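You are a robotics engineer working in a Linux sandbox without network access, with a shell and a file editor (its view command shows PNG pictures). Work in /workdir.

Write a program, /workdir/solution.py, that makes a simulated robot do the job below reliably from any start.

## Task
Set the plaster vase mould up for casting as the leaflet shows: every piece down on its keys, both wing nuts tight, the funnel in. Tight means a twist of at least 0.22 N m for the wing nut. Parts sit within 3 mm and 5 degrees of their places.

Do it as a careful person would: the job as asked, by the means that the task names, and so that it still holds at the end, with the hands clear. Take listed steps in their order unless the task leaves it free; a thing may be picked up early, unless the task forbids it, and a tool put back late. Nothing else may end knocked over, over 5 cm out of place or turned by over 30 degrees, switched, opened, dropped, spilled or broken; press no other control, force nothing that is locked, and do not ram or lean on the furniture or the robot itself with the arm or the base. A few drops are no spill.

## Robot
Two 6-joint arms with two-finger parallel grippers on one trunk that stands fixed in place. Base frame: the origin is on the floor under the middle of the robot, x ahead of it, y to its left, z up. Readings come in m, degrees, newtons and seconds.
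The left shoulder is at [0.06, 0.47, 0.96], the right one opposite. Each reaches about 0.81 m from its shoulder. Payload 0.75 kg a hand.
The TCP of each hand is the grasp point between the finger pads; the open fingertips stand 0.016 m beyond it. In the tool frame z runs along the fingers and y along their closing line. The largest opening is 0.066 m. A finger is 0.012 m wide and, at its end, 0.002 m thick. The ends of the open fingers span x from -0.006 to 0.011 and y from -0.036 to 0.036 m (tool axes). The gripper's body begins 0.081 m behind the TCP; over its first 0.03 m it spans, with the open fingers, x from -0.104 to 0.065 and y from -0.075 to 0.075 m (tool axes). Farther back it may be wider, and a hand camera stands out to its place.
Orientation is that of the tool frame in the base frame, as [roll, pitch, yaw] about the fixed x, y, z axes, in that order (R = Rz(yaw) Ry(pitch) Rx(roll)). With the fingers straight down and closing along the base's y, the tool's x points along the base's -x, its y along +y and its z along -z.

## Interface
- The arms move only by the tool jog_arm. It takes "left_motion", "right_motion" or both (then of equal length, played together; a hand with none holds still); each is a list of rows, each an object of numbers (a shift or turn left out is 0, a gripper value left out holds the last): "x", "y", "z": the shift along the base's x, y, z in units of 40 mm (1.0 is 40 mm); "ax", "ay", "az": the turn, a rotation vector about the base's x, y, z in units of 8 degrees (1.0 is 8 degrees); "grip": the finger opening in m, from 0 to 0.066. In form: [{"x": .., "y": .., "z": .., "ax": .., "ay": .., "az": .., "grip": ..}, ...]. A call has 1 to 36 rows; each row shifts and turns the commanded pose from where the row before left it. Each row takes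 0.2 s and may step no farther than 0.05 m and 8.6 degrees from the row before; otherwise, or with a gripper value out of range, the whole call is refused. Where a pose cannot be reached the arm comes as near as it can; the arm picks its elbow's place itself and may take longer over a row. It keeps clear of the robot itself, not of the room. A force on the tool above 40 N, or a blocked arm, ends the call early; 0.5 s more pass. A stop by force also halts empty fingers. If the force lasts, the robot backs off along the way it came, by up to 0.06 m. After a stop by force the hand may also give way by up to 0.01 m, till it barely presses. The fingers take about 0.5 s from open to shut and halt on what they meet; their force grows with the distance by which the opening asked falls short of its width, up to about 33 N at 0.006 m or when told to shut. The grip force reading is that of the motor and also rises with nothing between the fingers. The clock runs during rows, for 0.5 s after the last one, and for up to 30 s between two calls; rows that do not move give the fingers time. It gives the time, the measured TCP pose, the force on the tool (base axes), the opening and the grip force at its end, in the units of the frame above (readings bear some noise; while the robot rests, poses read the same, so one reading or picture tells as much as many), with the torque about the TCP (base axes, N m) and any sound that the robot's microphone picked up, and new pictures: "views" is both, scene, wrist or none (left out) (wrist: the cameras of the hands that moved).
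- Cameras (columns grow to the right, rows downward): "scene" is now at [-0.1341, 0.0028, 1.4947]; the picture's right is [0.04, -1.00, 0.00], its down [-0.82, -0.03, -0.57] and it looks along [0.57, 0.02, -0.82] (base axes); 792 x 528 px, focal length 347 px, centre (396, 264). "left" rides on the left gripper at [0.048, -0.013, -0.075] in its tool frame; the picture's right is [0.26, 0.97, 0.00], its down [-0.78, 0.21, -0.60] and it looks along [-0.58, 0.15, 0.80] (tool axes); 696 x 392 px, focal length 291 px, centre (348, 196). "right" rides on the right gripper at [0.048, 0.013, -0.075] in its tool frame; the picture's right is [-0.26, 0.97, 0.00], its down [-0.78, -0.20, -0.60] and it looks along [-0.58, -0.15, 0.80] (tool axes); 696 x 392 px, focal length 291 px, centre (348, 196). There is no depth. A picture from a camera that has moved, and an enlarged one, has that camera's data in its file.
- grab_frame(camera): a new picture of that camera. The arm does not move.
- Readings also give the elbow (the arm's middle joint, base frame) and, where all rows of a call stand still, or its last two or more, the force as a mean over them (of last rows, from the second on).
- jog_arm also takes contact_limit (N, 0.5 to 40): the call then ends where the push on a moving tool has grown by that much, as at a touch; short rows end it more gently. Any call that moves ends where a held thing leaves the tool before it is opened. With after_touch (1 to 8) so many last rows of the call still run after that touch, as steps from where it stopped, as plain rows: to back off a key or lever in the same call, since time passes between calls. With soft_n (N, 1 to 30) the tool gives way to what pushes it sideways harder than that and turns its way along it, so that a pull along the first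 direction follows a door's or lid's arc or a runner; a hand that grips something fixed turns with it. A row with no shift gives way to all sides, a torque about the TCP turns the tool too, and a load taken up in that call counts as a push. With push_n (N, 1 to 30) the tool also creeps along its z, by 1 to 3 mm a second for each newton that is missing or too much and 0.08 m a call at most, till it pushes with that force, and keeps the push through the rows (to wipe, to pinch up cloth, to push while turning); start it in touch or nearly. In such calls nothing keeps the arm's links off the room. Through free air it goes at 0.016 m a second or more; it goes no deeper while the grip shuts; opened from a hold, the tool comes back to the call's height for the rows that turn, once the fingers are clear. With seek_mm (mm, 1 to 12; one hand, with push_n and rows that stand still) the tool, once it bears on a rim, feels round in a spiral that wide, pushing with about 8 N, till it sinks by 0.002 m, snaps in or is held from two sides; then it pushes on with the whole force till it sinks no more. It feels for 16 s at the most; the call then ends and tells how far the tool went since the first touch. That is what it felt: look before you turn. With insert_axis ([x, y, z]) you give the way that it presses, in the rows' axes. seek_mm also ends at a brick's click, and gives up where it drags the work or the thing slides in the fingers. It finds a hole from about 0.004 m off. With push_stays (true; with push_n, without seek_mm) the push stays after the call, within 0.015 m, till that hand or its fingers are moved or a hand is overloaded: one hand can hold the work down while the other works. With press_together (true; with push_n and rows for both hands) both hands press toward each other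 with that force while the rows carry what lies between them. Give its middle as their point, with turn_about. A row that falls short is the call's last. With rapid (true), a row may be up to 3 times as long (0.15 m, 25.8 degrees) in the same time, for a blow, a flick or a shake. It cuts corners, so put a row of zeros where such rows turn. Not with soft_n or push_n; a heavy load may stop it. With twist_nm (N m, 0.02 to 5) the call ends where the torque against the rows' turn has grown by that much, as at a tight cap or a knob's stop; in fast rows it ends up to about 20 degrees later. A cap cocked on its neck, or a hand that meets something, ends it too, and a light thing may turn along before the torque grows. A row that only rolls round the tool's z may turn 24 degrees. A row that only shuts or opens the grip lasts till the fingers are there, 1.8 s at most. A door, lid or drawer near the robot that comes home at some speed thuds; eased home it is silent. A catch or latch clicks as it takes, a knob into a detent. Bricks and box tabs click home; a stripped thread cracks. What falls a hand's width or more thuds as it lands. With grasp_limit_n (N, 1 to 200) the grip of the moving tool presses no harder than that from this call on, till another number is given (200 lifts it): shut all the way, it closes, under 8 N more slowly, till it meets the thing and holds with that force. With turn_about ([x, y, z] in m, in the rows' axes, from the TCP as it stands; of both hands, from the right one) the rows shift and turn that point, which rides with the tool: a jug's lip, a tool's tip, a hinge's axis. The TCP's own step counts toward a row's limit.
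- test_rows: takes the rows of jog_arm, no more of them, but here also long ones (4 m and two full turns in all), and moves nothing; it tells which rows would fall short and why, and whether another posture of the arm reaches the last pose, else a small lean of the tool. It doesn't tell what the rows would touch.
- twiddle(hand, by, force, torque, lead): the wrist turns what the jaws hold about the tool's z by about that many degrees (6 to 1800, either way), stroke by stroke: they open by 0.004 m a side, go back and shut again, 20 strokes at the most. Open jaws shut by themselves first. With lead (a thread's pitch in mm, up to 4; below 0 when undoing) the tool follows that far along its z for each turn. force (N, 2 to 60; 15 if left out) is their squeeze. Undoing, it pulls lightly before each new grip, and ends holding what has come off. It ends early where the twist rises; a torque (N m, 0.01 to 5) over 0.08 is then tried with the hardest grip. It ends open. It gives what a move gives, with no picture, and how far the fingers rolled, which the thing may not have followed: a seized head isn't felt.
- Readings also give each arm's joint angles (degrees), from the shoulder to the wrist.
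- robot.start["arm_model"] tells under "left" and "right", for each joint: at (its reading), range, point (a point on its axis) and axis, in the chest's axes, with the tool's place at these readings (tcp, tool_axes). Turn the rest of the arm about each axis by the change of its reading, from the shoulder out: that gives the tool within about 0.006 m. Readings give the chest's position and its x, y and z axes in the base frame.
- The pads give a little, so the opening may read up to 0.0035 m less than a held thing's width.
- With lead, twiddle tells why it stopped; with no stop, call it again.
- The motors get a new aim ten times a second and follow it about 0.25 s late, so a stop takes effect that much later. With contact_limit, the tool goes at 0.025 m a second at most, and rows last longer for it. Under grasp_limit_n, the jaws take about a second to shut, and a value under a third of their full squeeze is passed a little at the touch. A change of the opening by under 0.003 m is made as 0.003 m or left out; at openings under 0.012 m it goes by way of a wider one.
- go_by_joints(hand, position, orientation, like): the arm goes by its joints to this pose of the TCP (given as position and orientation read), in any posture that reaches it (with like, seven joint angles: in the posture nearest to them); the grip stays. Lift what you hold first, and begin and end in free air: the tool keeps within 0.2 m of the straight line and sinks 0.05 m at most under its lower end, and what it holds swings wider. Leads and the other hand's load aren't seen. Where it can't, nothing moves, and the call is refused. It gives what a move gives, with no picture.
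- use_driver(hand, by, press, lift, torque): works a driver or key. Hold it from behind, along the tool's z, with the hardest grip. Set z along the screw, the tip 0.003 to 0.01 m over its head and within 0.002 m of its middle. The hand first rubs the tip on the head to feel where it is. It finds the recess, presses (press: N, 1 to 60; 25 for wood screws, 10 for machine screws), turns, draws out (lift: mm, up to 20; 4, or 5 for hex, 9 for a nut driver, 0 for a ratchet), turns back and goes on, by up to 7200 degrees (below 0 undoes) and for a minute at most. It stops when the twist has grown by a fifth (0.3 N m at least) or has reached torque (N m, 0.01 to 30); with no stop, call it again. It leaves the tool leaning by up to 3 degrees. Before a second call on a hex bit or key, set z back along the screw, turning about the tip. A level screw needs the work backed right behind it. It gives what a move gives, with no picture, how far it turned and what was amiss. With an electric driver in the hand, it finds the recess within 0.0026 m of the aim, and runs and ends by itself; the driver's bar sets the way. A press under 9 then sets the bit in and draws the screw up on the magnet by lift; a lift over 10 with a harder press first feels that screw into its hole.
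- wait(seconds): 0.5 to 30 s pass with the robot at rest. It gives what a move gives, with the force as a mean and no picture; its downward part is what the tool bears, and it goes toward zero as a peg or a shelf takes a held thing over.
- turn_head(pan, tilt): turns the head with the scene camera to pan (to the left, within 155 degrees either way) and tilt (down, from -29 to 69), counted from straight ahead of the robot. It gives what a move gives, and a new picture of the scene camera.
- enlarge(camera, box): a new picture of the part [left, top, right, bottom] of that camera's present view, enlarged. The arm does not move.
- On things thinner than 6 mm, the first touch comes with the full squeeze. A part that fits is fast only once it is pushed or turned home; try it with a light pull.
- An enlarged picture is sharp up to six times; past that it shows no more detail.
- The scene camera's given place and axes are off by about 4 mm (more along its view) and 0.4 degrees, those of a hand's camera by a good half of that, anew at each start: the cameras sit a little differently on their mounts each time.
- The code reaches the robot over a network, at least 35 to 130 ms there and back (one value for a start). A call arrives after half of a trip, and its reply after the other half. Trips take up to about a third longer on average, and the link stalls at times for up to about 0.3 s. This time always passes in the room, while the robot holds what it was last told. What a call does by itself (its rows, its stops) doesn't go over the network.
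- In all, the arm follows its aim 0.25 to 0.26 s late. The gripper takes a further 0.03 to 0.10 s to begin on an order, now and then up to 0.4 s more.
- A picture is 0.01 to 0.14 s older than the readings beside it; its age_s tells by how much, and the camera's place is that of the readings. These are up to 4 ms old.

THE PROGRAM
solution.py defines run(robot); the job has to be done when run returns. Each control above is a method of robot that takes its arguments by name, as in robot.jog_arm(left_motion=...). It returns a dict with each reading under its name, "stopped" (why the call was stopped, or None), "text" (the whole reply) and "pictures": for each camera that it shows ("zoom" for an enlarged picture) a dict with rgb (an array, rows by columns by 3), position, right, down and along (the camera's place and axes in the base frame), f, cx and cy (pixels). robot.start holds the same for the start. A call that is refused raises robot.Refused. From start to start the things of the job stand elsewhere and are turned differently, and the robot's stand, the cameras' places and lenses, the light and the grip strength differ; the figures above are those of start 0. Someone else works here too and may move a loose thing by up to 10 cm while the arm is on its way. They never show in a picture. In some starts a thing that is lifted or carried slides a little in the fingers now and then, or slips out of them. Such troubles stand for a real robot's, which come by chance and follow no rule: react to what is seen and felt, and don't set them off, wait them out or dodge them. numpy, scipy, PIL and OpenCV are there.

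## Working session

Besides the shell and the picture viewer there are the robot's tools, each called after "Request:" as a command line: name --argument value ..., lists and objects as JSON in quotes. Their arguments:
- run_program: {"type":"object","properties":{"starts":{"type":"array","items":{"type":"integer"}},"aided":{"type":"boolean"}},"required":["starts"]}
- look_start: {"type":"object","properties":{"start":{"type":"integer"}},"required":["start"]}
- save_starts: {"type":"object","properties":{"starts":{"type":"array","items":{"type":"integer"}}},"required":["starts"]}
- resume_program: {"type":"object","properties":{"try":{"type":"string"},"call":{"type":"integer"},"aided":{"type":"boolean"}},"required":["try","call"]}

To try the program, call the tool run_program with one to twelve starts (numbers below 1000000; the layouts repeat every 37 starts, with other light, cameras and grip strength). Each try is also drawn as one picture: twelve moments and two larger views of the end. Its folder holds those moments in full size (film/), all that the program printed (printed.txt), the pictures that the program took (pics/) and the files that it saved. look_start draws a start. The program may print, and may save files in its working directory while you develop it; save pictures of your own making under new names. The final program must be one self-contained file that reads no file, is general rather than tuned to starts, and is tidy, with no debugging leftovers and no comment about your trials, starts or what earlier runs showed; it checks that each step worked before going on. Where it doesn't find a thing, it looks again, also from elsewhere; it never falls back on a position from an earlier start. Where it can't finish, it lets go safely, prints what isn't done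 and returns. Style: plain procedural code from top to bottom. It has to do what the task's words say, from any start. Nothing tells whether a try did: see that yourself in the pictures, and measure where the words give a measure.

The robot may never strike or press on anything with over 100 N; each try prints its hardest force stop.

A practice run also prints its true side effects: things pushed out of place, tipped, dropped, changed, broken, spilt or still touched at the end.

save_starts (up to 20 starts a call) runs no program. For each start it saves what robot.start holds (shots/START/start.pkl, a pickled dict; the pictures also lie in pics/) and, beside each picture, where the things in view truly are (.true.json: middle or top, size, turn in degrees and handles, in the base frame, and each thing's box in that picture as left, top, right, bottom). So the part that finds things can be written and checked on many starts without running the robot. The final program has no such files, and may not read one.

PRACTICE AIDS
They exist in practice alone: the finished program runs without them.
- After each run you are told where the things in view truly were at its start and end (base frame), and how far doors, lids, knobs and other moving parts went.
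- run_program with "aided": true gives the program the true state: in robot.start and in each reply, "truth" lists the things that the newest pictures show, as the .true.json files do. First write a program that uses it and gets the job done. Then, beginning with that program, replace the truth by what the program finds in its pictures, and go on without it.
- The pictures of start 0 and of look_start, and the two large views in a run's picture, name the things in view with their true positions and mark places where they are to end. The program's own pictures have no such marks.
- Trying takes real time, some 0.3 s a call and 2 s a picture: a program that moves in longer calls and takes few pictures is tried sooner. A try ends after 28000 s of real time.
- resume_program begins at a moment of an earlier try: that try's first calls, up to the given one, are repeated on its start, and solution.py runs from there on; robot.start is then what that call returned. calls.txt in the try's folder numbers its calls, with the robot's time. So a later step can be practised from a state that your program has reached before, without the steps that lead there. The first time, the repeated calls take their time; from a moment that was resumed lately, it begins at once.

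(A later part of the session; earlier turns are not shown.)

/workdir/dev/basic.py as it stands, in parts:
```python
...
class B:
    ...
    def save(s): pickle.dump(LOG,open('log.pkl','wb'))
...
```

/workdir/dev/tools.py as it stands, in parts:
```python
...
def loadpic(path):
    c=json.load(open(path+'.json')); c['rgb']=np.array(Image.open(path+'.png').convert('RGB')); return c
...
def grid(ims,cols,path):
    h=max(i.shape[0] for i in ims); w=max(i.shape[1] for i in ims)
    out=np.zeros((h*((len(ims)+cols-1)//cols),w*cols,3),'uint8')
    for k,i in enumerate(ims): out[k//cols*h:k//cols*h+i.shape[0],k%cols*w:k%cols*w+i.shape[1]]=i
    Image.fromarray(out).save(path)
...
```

```bash
cd /workdir/runs/032_start32; tail -42 calls.txt | cut -c1-200; ls pics | grep png | tail -24 | tr '\n' ' '; echo; cd ../032_start30; tail -30 calls.txt | cut -c1-160; ls pics | grep png | tail -16 | tr '\n' ' '
```

```text
688 1314.1 s jog_arm
689 1314.2 s grab_frame
690 1319.5 s jog_arm
691 1319.6 s grab_frame
692 1321.8 s jog_arm
693 1323.2 s jog_arm
694 1330.6 s jog_arm
695 1331.5 s go_by_joints
696 1331.5 s enlarge
697 1331.6 s enlarge
698 1331.8 s enlarge
699 1331.9 s enlarge
700 1333.4 s jog_arm
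701 1339.2 s jog_arm
702 1339.3 s grab_frame
703 1344.9 s jog_arm
704 1345.0 s grab_frame
705 1350.2 s jog_arm
706 1350.3 s grab_frame
707 1355.6 s jog_arm
708 1355.7 s grab_frame
709 1362.8 s jog_arm
710 1363.6 s go_by_joints
711 1363.7 s enlarge
712 1363.8 s enlarge
713 1363.9 s enlarge
714 1364.0 s enlarge
715 1365.5 s jog_arm
716 1371.3 s jog_arm
717 1371.4 s grab_frame
718 1377.1 s jog_arm
719 1377.1 s grab_frame
720 1382.4 s jog_arm
721 1382.5 s grab_frame
722 1387.7 s jog_arm
723 1387.8 s grab_frame
724 1394.8 s jog_arm
725 1395.7 s go_by_joints
726 1395.7 s enlarge
727 1395.8 s enlarge
728 1396.0 s enlarge
729 1396.1 s enlarge
738_left.png 740_left.png 742_left.png 744_left.png 749_zoom.png 750_zoom.png 751_zoom.png 752_zoom.png 755_left.png 757_left.png 759_left.png 761_left.png 765_zoom.png 766_zoom.png 767_zoom.png 768_zoom.png 771_left.png 773_left.png 775_left.png 777_left.png 780_zoom.png 781_zoom.png 782_zoom.png 783_zoom.png 
724 1832.0 s enlarge
725 1832.0 s enlarge
726 1832.1 s enlarge
727 1832.2 s enlarge
728 1838.7 s jog_arm
729 1838.8 s grab_frame
730 1852.0 s jog_arm
731 1852.0 s grab_frame
732 1864.0 s jog_arm
733 1864.8 s go_by_joints
734 1866.7 s enlarge
735 1866.8 s enlarge
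736 1866.8 s enlarge
737 1867.8 s enlarge
738 1873.5 s jog_arm
739 1873.5 s grab_frame
740 1887.8 s jog_arm
741 1887.8 s grab_frame
742 1902.9 s jog_arm
743 1902.9 s grab_frame
744 1908.1 s jog_arm
745 1908.2 s grab_frame
746 1923.0 s jog_arm
747 1923.8 s go_by_joints
748 1927.4 s jog_arm
749 1927.4 s grab_frame
750 1935.5 s jog_arm
751 1935.6 s grab_frame
752 1946.5 s jog_arm
753 1947.3 s go_by_joints
780_zoom.png 781_zoom.png 782_zoom.png 783_zoom.png 785_left.png 787_left.png 790_zoom.png 791_zoom.png 792_zoom.png 793_zoom.png 795_left.png 797_left.png 799_left.png 801_left.png 806_right.png 808_right.png 
```

Request:
save_starts --starts '[24,25,26,27,28,29,30,31,32,33]'

```text
shots/24: start.pkl, pics/000_scene.true.json, pics/000_right.true.json, pics/000_left.true.json
shots/25: start.pkl, pics/000_scene.true.json, pics/000_right.true.json, pics/000_left.true.json
shots/26: start.pkl, pics/000_scene.true.json, pics/000_right.true.json, pics/000_left.true.json
shots/27: start.pkl, pics/000_scene.true.json, pics/000_right.true.json, pics/000_left.true.json
shots/28: start.pkl, pics/000_scene.true.json, pics/000_right.true.json, pics/000_left.true.json
shots/29: start.pkl, pics/000_scene.true.json, pics/000_right.true.json, pics/000_left.true.json
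shots/30: start.pkl, pics/000_scene.true.json, pics/000_right.true.json, pics/000_left.true.json
shots/31: start.pkl, pics/000_scene.true.json, pics/000_right.true.json, pics/000_left.true.json
shots/32: start.pkl, pics/000_scene.true.json, pics/000_right.true.json, pics/000_left.true.json
shots/33: start.pkl, pics/000_scene.true.json, pics/000_right.true.json, pics/000_left.true.json
```

```bash
cd /workdir/dev; python3 - <<'EOF'
exec(open('tools.py').read())
L=lambda r,n:np.array(Image.open(f'/workdir/runs/{r}/pics/{n}.png').convert('RGB'))
grid([L('032_start32',n) for n in('771_left','773_left','775_left','777_left')]+[L('032_start32','783_zoom')[:392]],3,'/tmp/a.png')
grid([L('032_start30',n)[:528] for n in('792_zoom','806_right','808_right')],3,'/tmp/b.png')
EOF
grep -A8 '"wing nut"' /workdir/shots/30/pics/000_scene.true.json | tr -d ' \n' | cut -c1-700; echo; sed -n '535,690p' /workdir/runs/032_start32/calls.txt | awk '{printf "%s:%s ",$1,substr($4,1,2)}'
```

```text
{"time_s":0.0,"things":[{"name":"mouldclampbase","centre":[0.48,0.03,0.834],"size":[0.2,0.11,0.148],"yaw":-90.0,"tilt":0,"foot_top_z":[0.76,0.908],"box":[339,200,414,257]},{"name":"whitemouldfoot","centre":[0.34,0.23,0.772],"size":[0.112,0.056,0.024],"yaw":-90.0,"tilt":0,"foot_top_z":[0.76,0.783],"box":[271,271,321,294]},{"name":"bluemouldhalf","centre":[0.44,0.21,0.781],"size":[0.056,0.056,0.042],"yaw":-90.0,"tilt":0,"foot_top_z":[0.76,0.801],"box":[295,236,321,261]},{"name":"bluemouldhalf","centre":[0.54,0.31,0.781],"size":[0.056,0.056,0.042],"yaw":0.0,"tilt":0,"foot_top_z":[0.76,0.801],"box":[264,210,290,233]},{"name":"pinkmouldhalf","centre":[0.54,0.21,0.781],"size":[0.056,0.056,0.042],"

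535:gr 536:jo 537:gr 538:jo 539:gr 540:jo 541:go 542:en 543:en 544:en 545:en 546:jo 547:jo 548:gr 549:jo 550:gr 551:jo 552:gr 553:jo 554:gr 555:jo 556:go 557:en 558:en 559:en 560:en 561:jo 562:jo 563:gr 564:jo 565:gr 566:jo 567:gr 568:jo 569:gr 570:jo 571:go 572:en 573:en 574:en 575:en 576:jo 577:jo 578:gr 579:jo 580:gr 581:jo 582:gr 583:jo 584:gr 585:jo 586:go 587:en 588:en 589:en 590:en 591:jo 592:jo 593:gr 594:jo 595:gr 596:jo 597:gr 598:jo 599:gr 600:jo 601:go 602:en 603:en 604:en 605:en 606:jo 607:jo 608:gr 609:jo 610:gr 611:jo 612:gr 613:jo 614:gr 615:jo 616:go 617:en 618:en 619:en 620:en 621:jo 622:jo 623:gr 624:jo 625:gr 626:jo 627:gr 628:jo 629:gr 630:jo 631:go 632:en 633:en 634:en 635:en 636:jo 637:jo 638:gr 639:jo 640:gr 641:jo 642:gr 643:jo 644:gr 645:jo 646:jo 647:jo 648:go 649:en 650:en 651:en 652:en 653:jo 654:jo 655:gr 656:jo 657:gr 658:jo 659:gr 660:jo 661:gr 662:jo 663:go 664:en 665:en 666:en 667:en 668:jo 669:jo 670:gr 671:jo 672:gr 673:jo 674:gr 675:jo 676:gr 677:jo 678:go 679:en 680:en 681:en 682:en 683:jo 684:jo 685:gr 686:jo 687:gr 688:jo 689:gr 690:jo 
```

View /tmp/a.png

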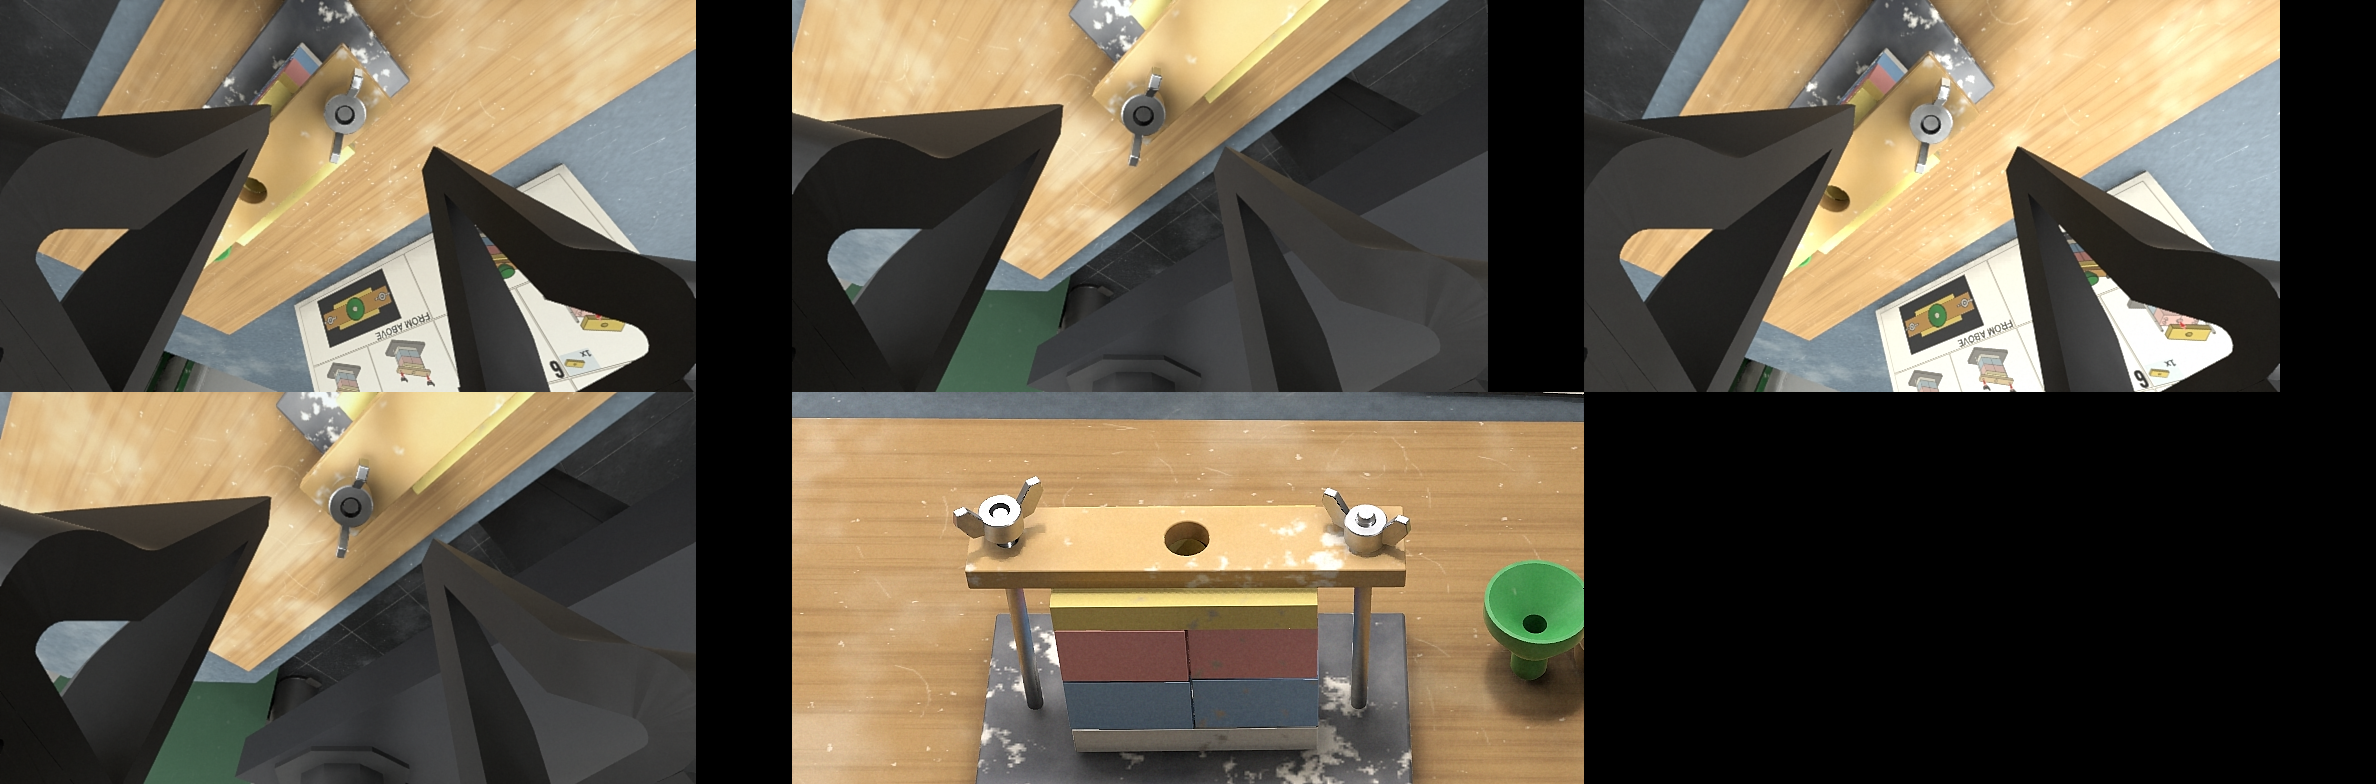

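View /tmp/b.png

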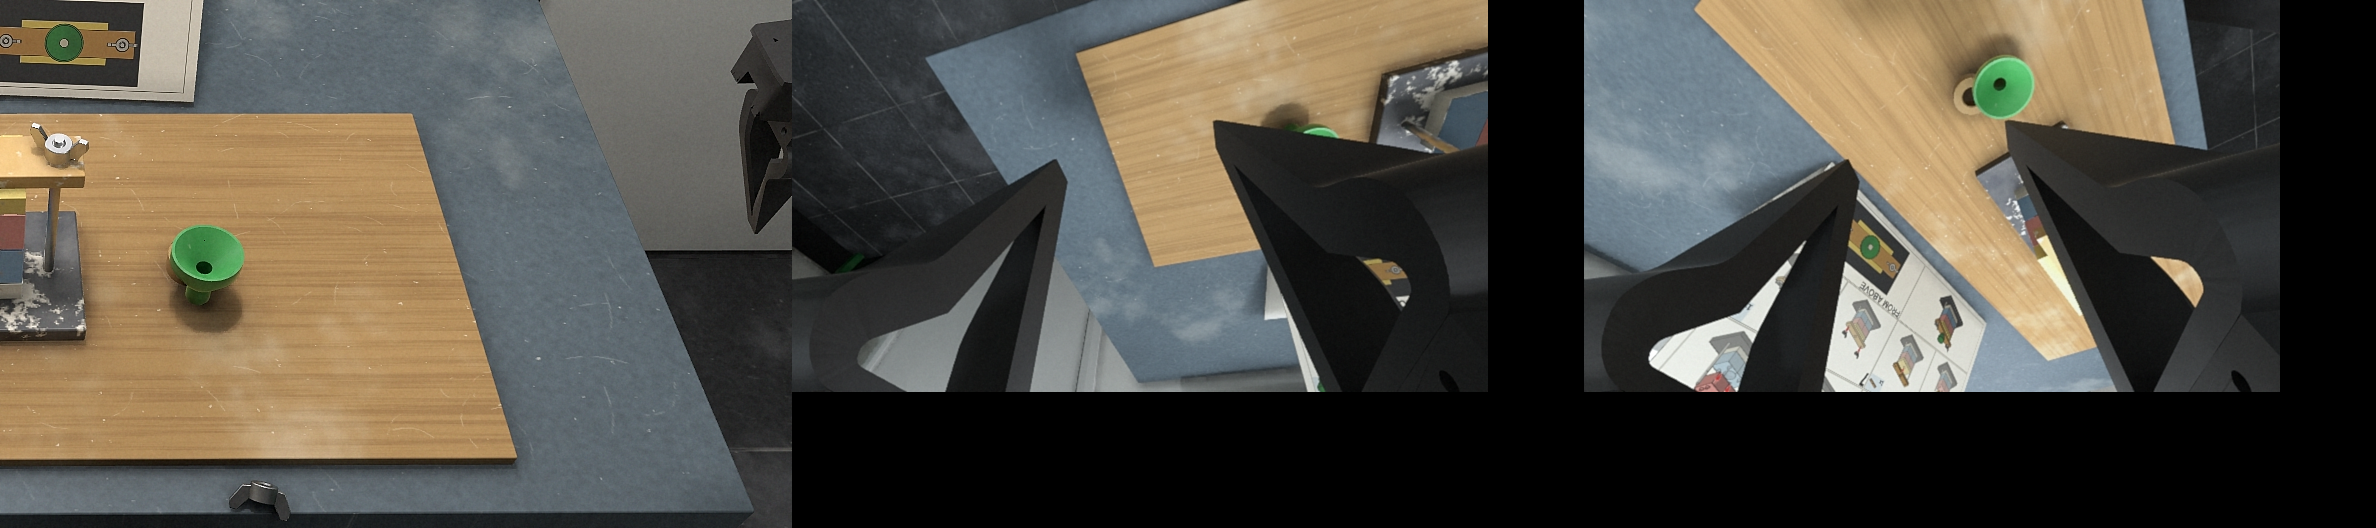

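```bash
cd /workdir/dev; python3 - <<'EOF'
exec(open('tools.py').read())
for s in range(34):
    for t in json.load(open(f'/workdir/shots/{s}/pics/000_scene.true.json'))['things']:
        if t.get('tilt',0)>2: print(s,t['name'],t['centre'],t['size'],t['yaw'],t['tilt'],t['foot_top_z'])
p=loadpic('/workdir/runs/032_start30/pics/792_zoom'); im=cv2.resize(p['rgb'][460:528,210:320],None,fx=8,fy=8,interpolation=cv2.INTER_CUBIC); Image.fromarray(im).save('/tmp/a.png'); print(p['f'])
EOF
ls /workdir/runs/032_start30/pics | grep png | head -12 | tr '\n' ' '
```

```text
16 yellow mould top [0.601, -0.245, 0.768] [0.112, 0.056, 0.016] 173.0 10 [0.75, 0.786]
22 wing nut [0.315, -0.126, 0.762] [0.04, 0.018, 0.02] 30.0 21 [0.745, 0.779]
24 wooden clamp bar [0.325, 0.016, 0.764] [0.184, 0.036, 0.012] -90.0 29 [0.75, 0.778]
30 wing nut [0.252, -0.196, 0.757] [0.04, 0.018, 0.02] -103.0 131 [0.743, 0.772]
1263.8
000_left.png 000_right.png 000_scene.png 007_scene.png 008_zoom.png 009_zoom.png 010_zoom.png 014_left.png 016_left.png 023_right.png 025_right.png 030_left.png 
```

View /tmp/a.png

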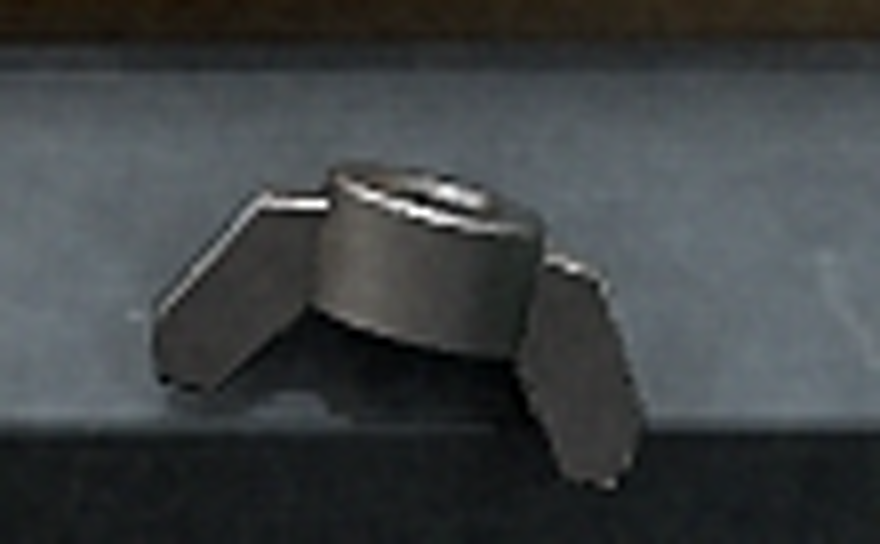

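```bash
cd /workdir/dev; wc -l p*.py; cat p8_nut.py
```

```text
    89 p0_head.py
   147 p1_shapes.py
   259 p2_fit.py
   236 p3_arm.py
   189 p4_find.py
   337 p5_plan.py
   280 p6_look.py
   334 p7_handle.py
   135 p8_nut.py
   170 p9_run.py
    31 parfit.py
  2207 total


# ---------------------------------------------------------------- the wing nuts
# One nut alone would lever the bar up, so both are run down before either is tightened.

NUT_OPENING, ROLL_END = 0.055, 165.0
THREAD, PITCH = 0.00725, 0.00125  # how far over its seat a nut meets the thread, and what a turn lowers it by
TWIST = 0.32  # N m, with a margin over what counts as tight


def nut_height(job, name):
    """How far a nut is over its seat: by the turns that it has made, as far as the pictures agree."""
    seen = job.poses[name][2, 3] - seat_of(job.poses, name)[2, 3]
    return float(np.clip(THREAD - PITCH * job.turned[name] / 360, seen - 0.0025, seen + 0.0025))


def over_nut(job, arm, name):
    """The tool's pose astride a nut's hub, with the fingertips just clear of the bar,
    and with room for the wrist to turn from there: clockwise, or the other way for a tight nut."""
    nut, level = job.poses[name], seat_of(job.poses, name)[2, 3] + 0.0212
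    goals = [upright((*nut[:2, 3], level), yaw_of(nut) + yaw) for yaw in (0, 180)]
    sense = -arm.side if name in job.tight else arm.side
    return min(goals, key=lambda goal: (ROLL_END - sense * posture(arm, as_read(arm, goal))[5]) % 360)


def roll(job, arm, degrees, **options):
    """Turns the wrist alone, clockwise as seen from above."""
    turns = np.linspace(0, degrees, int(abs(degrees) / 8.2) + 2)[1:]
    return jog(job, [(arm, [arm.aim @ pose(turn=(0, 0, turn)) for turn in turns])], **options)


def sight_nut(job, arm, name, again):
    return sight_thing(job, arm, name, again) and on_rod(job.poses, name)


def face_nut(job, arm, name):
    """Sets the open fingers astride a nut, by sight; tells whether they are there."""
    for _ in range(3):
        goal = over_nut(job, arm, name)
        if true_pose(arm)[2, 3] < goal[2, 3] - 0.002:
            back_off(job, arm, 0.005)
        if not (roll(job, arm, arm.side * (arm.angles[5] - posture(arm, as_read(arm, goal))[5]))
                and sight_nut(job, arm, name, True)):
            return False
        goal = over_nut(job, arm, name)
        shift, turn = gap(goal, true_pose(arm))
        if size(turn) < 45 and not settle(job, arm, goal, np.zeros((1, 3)), 0.0012):
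            return False
        if size(turn) < 45 and size(shift) < 0.008:
            return True
    return False


def leave_nut(job, arm, name, start):
    """Counts how far the wrist has turned a nut clockwise from a starting angle, and lets go of it."""
    turned = start - arm.side * arm.angles[5]
    job.poses[name] = job.poses[name] @ flat(0, 0, -PITCH * turned / 360, -turned)
    job.turned[name] += turned
    relax(job, arm)
    set_grip(job, [arm], NUT_OPENING)


def stroke(job, arm, name, degrees, step):
    """Grips a nut, turns it clockwise step by step and lets go. Gives the twist that ended the stroke, if one did."""
    set_grip(job, [arm], 0.0, grasp_limit_n=200)
    start, idle = arm.side * arm.angles[5], np.median(job.idle[name] or [0.05])
    left = min(degrees, start + ROLL_END) if abs(arm.width - FORMS[name]["dims"][1]) < 0.004 else 0
    twists, stiff = [0.0] * 3, False
    width = arm.width  # DBG
    while left > 1 and not stiff:
        turn = min(left, step * (2 if twists[-1] < 0.4 * TWIST else 1))
        if not roll(job, arm, turn, twist_nm=TWIST):
            stiff, twist = "torque" in (job.reply["stopped"] or ""), TWIST
            break
        twist = -arm.read[:3, 2] @ job.reply[arm.name + "_moment"] - idle
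        twists.append(twist)
        left, stiff = left - turn, twist > TWIST or np.mean(twists[-3:]) > 0.85 * TWIST
    if name not in job.done:
        job.idle[name] += [reading + idle for reading in twists[3:]]
    turned = start - arm.side * arm.angles[5]  # DBG
    dbg("  STROKE h", round(nut_height(job, name) / MM, 1), "seen", round((job.poses[name][2, 3] - seat_of(job.poses, name)[2, 3]) / MM, 1), "w", width, arm.width, "turn", round(turned), "q6", arm.angles[5].round(), "idle", round(idle, 2), "M", np.round(twists[3:], 2), [(t["centre"], t["yaw"]) for t in job.reply.get("truth", []) if t["name"] == "wing nut" and t["centre"][2] > 0.85])  # DBG
    leave_nut(job, arm, name, start)
    return twist if stiff else None


def run_down(job, arm, name):
    """Turns a nut down its rod till it all but touches the bar."""
    for _ in range(20):
        if not face_nut(job, arm, name):
            return False
        degrees = 360 * (nut_height(job, name) - 0.0008) / PITCH
        if degrees < 60 or stroke(job, arm, name, min(degrees, 180), 90):
            job.done.add(name)
            return True
    return False


def tighten(job, arm, name):
    """Turns a nut in short steps till it takes the twist, with the nut down on the bar."""
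    for _ in range(10):
        if not face_nut(job, arm, name):
            return False
        twist = stroke(job, arm, name, 180, 8)
        if twist and nut_height(job, name) < 0.003:
            print(f"{name} is tight, with a twist of {twist:.2f} N m.")
            job.tight.add(name)
            return True
    return False


def slacken(job, arm, name):
    """Undoes a tight nut by about half a turn, and takes the hand away."""
    if not face_nut(job, arm, name):
        return False
    job.tight.remove(name)
    set_grip(job, [arm], 0.0, grasp_limit_n=200)
    start = arm.side * arm.angles[5]
    undone = roll(job, arm, -min(180, ROLL_END - start))
    dbg("  SLACKEN", name, round(start), round(arm.side * arm.angles[5]), arm.width)  # DBG
    leave_nut(job, arm, name, start)
    back_off(job, arm)
    park(job, arm)
    return undone


def work_nut(job, name):
    """Goes to a nut that is on its rod, with the nearer hand, to run it down, to tighten it or to slacken it."""
    arm = max(job.arms, key=lambda arm: spare_reach(arm, upright(job.poses[name][:3, 3], 0)))
    set_grip(job, [arm], NUT_OPENING)
    if not (come_over(job, arm, over_nut(job, arm, name), 0.02) and sight_nut(job, arm, name, False)):
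        return False
    goal = over_nut(job, arm, name)
    if size(gap(goal, true_pose(arm))[1]) < 45 and not glide(job, arm, level_with(arm, goal)):
        return False
    return (slacken if name in job.tight else tighten if name in job.done else run_down)(job, arm, name)
```

```bash
cd /workdir/dev; cat p4_find.py
```

```text
# ---------------------------------------------------------------- finding things

LEVEL = (6, 6, 0.002, 0.002, 0.002, 6)  # the slack of a thing that stands on a level top
TIPPED = (6, 6, 4, 12, 12, 8)  # and of one that may have tipped over the board's edge
SIDES = [(0, 90, 0), (0, -90, 0), (90, 0, 0), (-90, 0, 0)]
FALLS = {"funnel": [(0, 67.1, 0)], "blue": SIDES + [(0, 180, 0)], "pink": SIDES + [(0, -172.5, 0)]}
UPRIGHT = np.eye(4)


def kind_of(name):
    return name.rstrip("12")


def lying(name):
    """The poses in which a part that has fallen over may lie at the origin."""
    rests = []
    for turn in FALLS.get(kind_of(name), []):
        points = carry(pose(turn=turn), FORMS[name]["skin"])
        rests.append(pose(-np.r_[(points.min(axis=0) + points.max(axis=0))[:2] / 2, points[:, 2].min()], turn))
    return rests


def overhead(view, poses, centre, extent, cell):
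    """A patch of the table as the same camera would show it if it looked straight down."""
    camera = poses[view["rig"]] @ view["mount"]
    down = pose(camera[:3, 3])
    down[:3, :3] = np.array([-Y, -X, -Z]).T
    columns, rows = np.meshgrid(np.arange(int(extent[1] / cell)), np.arange(int(extent[0] / cell)))
    corner = np.array(centre) + np.array(extent) / 2
    points = np.dstack([corner[0] - cell * rows, corner[1] - cell * columns, 0 * rows + BOARD])
    coarse = cell * view["f"] / size(np.r_[centre, BOARD] - camera[:3, 3])
    rgb = sample(cv2.GaussianBlur(view["rgb"], (0, 0), 0.4 * coarse), project(view, camera, points)[0])
    return {"rig": view["rig"], "mount": inv(poses[view["rig"]]) @ down, "maps": edge_maps(rgb), "rgb": rgb,
            "f": (camera[2, 3] - BOARD) / cell, "centre": (corner - camera[:2, 3])[::-1] / cell,
            "middle": np.array(centre), "cell": cell}


def guesses_by_edges(patch, poses, name, rest, count):
    """The best (score, pose) guesses for a thing that rests in a given way anywhere in an overhead patch."""
    form, (rows, columns) = FORMS[name], patch["rgb"].shape[:2]
    floor, level = TABLE if name == "board" else BOARD, np.abs(rest[2, :3]) @ form["dims"]
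    maps = np.array([cv2.GaussianBlur(m, (0, 0), 1.0) for m in patch["maps"]])
    step = np.degrees(3 * patch["cell"] / (form["dims"][0] / 2))
    yaws = np.linspace(0, form["period"], int(form["period"] / step) + 2)[:-1]
    low, high, scores = (-(columns // 2), -(rows // 2)), (columns // 2, rows // 2), []
    for yaw in yaws:
        trial = {patch["rig"]: poses[patch["rig"]], name: flat(*patch["middle"], floor, yaw) @ rest}
        own, pixels, normals, _ = visible_edges(patch, trial, name, FORMS)
        high_up = np.flatnonzero(np.abs(carry(rest, own)[:, 2] - level) < 0.021)
        few = high_up[np.linspace(0, len(high_up) - 1, min(len(high_up), 90)).astype(int)]
        scores.append(votes(maps, pixels[few], normals[few], low, high))
    height = (poses[patch["rig"]] @ patch["mount"])[2, 3] - floor - level
    return [(value, flat(*(patch["middle"] - (np.array([v, u]) + low[::-1]) * height / patch["f"]), floor,
                         yaws[np.argmax([score[v, u] for score in scores])] + flip) @ rest)
            for value, u, v in peaks(np.max(scores, axis=0), count, 5) for flip in (0, 180)[:1 + toppled(rest)]]


def guesses_by_tint(patch, poses, name, rest, count):
    """(Score, pose) guesses for a thing that rests in a given way where an overhead patch has most of its tint."""
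    tint = cv2.GaussianBlur(patch["rgb"] @ np.float32(FORMS[name]["tint"]), (0, 0), 0.015 / patch["cell"])
    eye = (poses[patch["rig"]] @ patch["mount"])[:3, 3]
    slants = [(value, (patch["centre"] - (u, v))[::-1] / patch["f"])
              for value, u, v in peaks(tint, 3, int(0.05 / patch["cell"]))]
    return [(value, flat(*eye[:2] + slant * (eye[2] - BOARD - level), BOARD, yaw) @ rest) for value, slant in slants
            for level in (0.02, 0.026, 0.032) for yaw in np.arange(0, 360, 1080 / count)]


def corners_of(name, T):
    return carry(T, FORMS[name]["corners"])


def floor_of(name, T):
    return carry(T, FORMS[name]["skin"])[:, 2].min()


def footprint(name, T, margin=0.0):
    middle, sides, yaw = cv2.minAreaRect(np.float32(corners_of(name, T)[:, :2] / MM))
    return middle, tuple(np.array(sides) + 2 * margin / MM), yaw


def overlap(one, two):
    return cv2.rotatedRectangleIntersection(one, two)[0] != cv2.INTERSECT_NONE


def over_board(board, point, margin=0.0):
    return bool(np.all(np.abs(carry(inv(board), point)[:2]) < FORMS["board"]["dims"][:2] / 2 - margin))


def tint_fits(view, poses, name):
    form, camera = FORMS[name], poses[view["rig"]] @ view["mount"]
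    colour = sample(view["rgb"], project(view, camera, carry(poses[name], form["face"]))[0][None])[0].mean(axis=0)
    return colour @ form["tint"] >= 0.5 * size(colour - colour.mean()) * size(form["tint"])


def enough(name, T=UPRIGHT):
    """The share of a thing's edges that a picture has to bear out."""
    return 0.58 if name in ("funnel", "board") else 0.84 if toppled(T) else 0.78 if tilt_of(T) > 3 else 0.72


def on_mould(poses, name):
    return name in PARTS and name in poses and floor_of(name, poses[name]) > BOARD + 0.008


def placed(poses, name, T):
    """The poses with this thing at T; the base takes along what is on it."""
    if name != "base" or name not in poses:
        return poses | {name: T}
    T = T @ flat(0, 0, 0, 180 * (abs(wrap(yaw_of(T) - yaw_of(poses[name]))) > 90))
    return poses | {part: T @ inv(poses[name]) @ poses[part] for part in PARTS if on_mould(poses, part)} | {name: T}


def resting_at(level, view, poses, name):
    """A thing's pose, moved along the line of sight till the thing rests at this level."""
    ray = carry(poses[name], FORMS[name]["dims"] * Z / 2) - (poses[view["rig"]] @ view["mount"])[:3, 3]
    return nudged(poses[name], ray * (level - floor_of(name, poses[name])) / ray[2])


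def or_tipped(view, poses, forms, name, share):
    """A part's share and pose; or those of the part tipped over the board's edge, if a view bears that out better."""
    level = poses[name]
    if (name not in PARTS or toppled(level) or not 0.35 < share < 0.88
            or over_board(poses["board"], level[:3, 3], 0.025)):
        return share, level
    best, T = lock_thing(view, poses, forms, name, TIPPED, TIPPED)
    if best < share + 0.08 or toppled(T) or over_board(poses["board"], T[:3, 3], 0.008):
        return share, level
    sunk = resting_at(TABLE, view, poses | {name: T}, name)
    other, trial = lock_on([(view, name)], poses | {name: sunk}, forms, {name: (sunk, LEVEL)}, name, LEVEL, 0)
    return (other, trial[name]) if other > best - 0.06 else (best, T) if near(T, sunk, 0.008) else (share, level)


def check_guess(view, poses, name, guess):
    """Fits a thing from a guess; gives the share of its edges that the view bears out, and its pose.
    The share is None where the view shows too little of the place."""
    trial, eye = placed(poses, name, guess), (poses[view["rig"]] @ view["mount"])[:3, 3]
    (share, count), = fit([(view, name)], trial, FORMS, {name: (trial[name], LEVEL)}, (2.5, 1.5, 0.9, 0.6))
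    middle = carry(trial[name], FORMS[name]["dims"] * Z / 2)
    if (name != "board" and abs(floor_of(name, guess) - BOARD) < 0.004
            and not over_board(poses["board"], middle, -0.002)):
        return check_guess(view, poses, name, resting_at(TABLE, view, trial, name))
    if count < 0.3 * len(outline(FORMS[name], carry(inv(guess), eye))[0]):
        return None, guess
    share, trial[name] = or_tipped(view, trial, FORMS, name, share)
    return share * (1 if tint_fits(view, trial, name) else 0.7), trial[name]


def leaflet_frame(board):
    """The middle of the board's far edge, with x pointing away; the leaflet stands behind it."""
    return flat(*board[:2, 3], TABLE, wrap(yaw_of(board) + 90, 180)) @ pose((FORMS["board"]["dims"][1] / 2, 0, 0))


def search(patches, poses, name, rest=UPRIGHT):
    """Looks in (view, patch) pairs for a thing that rests in a given way, where nothing else is known to be.
    Gives the best share of its edges that is borne out, and the pose."""
    guess, count = guesses_by_edges, 16 if kind_of(name) == "nut" else 6
    if name == "funnel" and toppled(rest):
        guess, count = guesses_by_tint, 72
    guesses = [(value, T, view) for view, patch in patches for value, T in guess(patch, poses, name, rest, count)]
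    taken = [footprint(other, poses[other], -0.007) for other in ["base"] + PARTS
             if other in poses and other != name and not on_mould(poses, other)]
    checks = []
    for _, T, view in sorted(guesses, key=lambda guess: -guess[0]):
        behind = carry(inv(leaflet_frame(poses["board"])), T[:3, 3]) if "board" in poses else np.zeros(3)
        if ((behind[0] < 0.06 or abs(behind[1]) > 0.3) and len(checks) < count
                and not any(overlap(footprint(name, T, -0.005), place) for place in taken)):
            checks.append(check_guess(view, poses, name, T))
    share, T = max(checks, key=lambda check: check[0] or 0.0, default=(None, None))
    dbg("  search", name, share and round(share, 2), T is not None and (T[:3, 3].round(3), round(yaw_of(T))))  # DBG
    return (share, T) if share else (0.0, rest)


def find_missing(poses, missing, looks):
    """Searches (view, middle of a patch) pairs for the missing things; gives those that it doesn't find."""
    patches, left = {}, []
    for name in missing:
        cell = 0.001 if name.startswith("nut") else 0.0018
        if cell not in patches:
            patches[cell] = [(view, overhead(view, poses, middle, (0.5, 0.5), cell)) for view, middle in looks]
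        share, T = search(patches[cell], poses, name)
        if share < enough(name) + 0.13:
            fallen = [search(patches[cell], poses, name, rest) for rest in lying(name)]
            share, T = max([(share, T)] + fallen, key=lambda found: found[0] - 0.08 * toppled(found[1]))
        if share > enough(name, T):
            poses.update(placed(poses, name, T))
        else:
            left.append(name)
    return left
```

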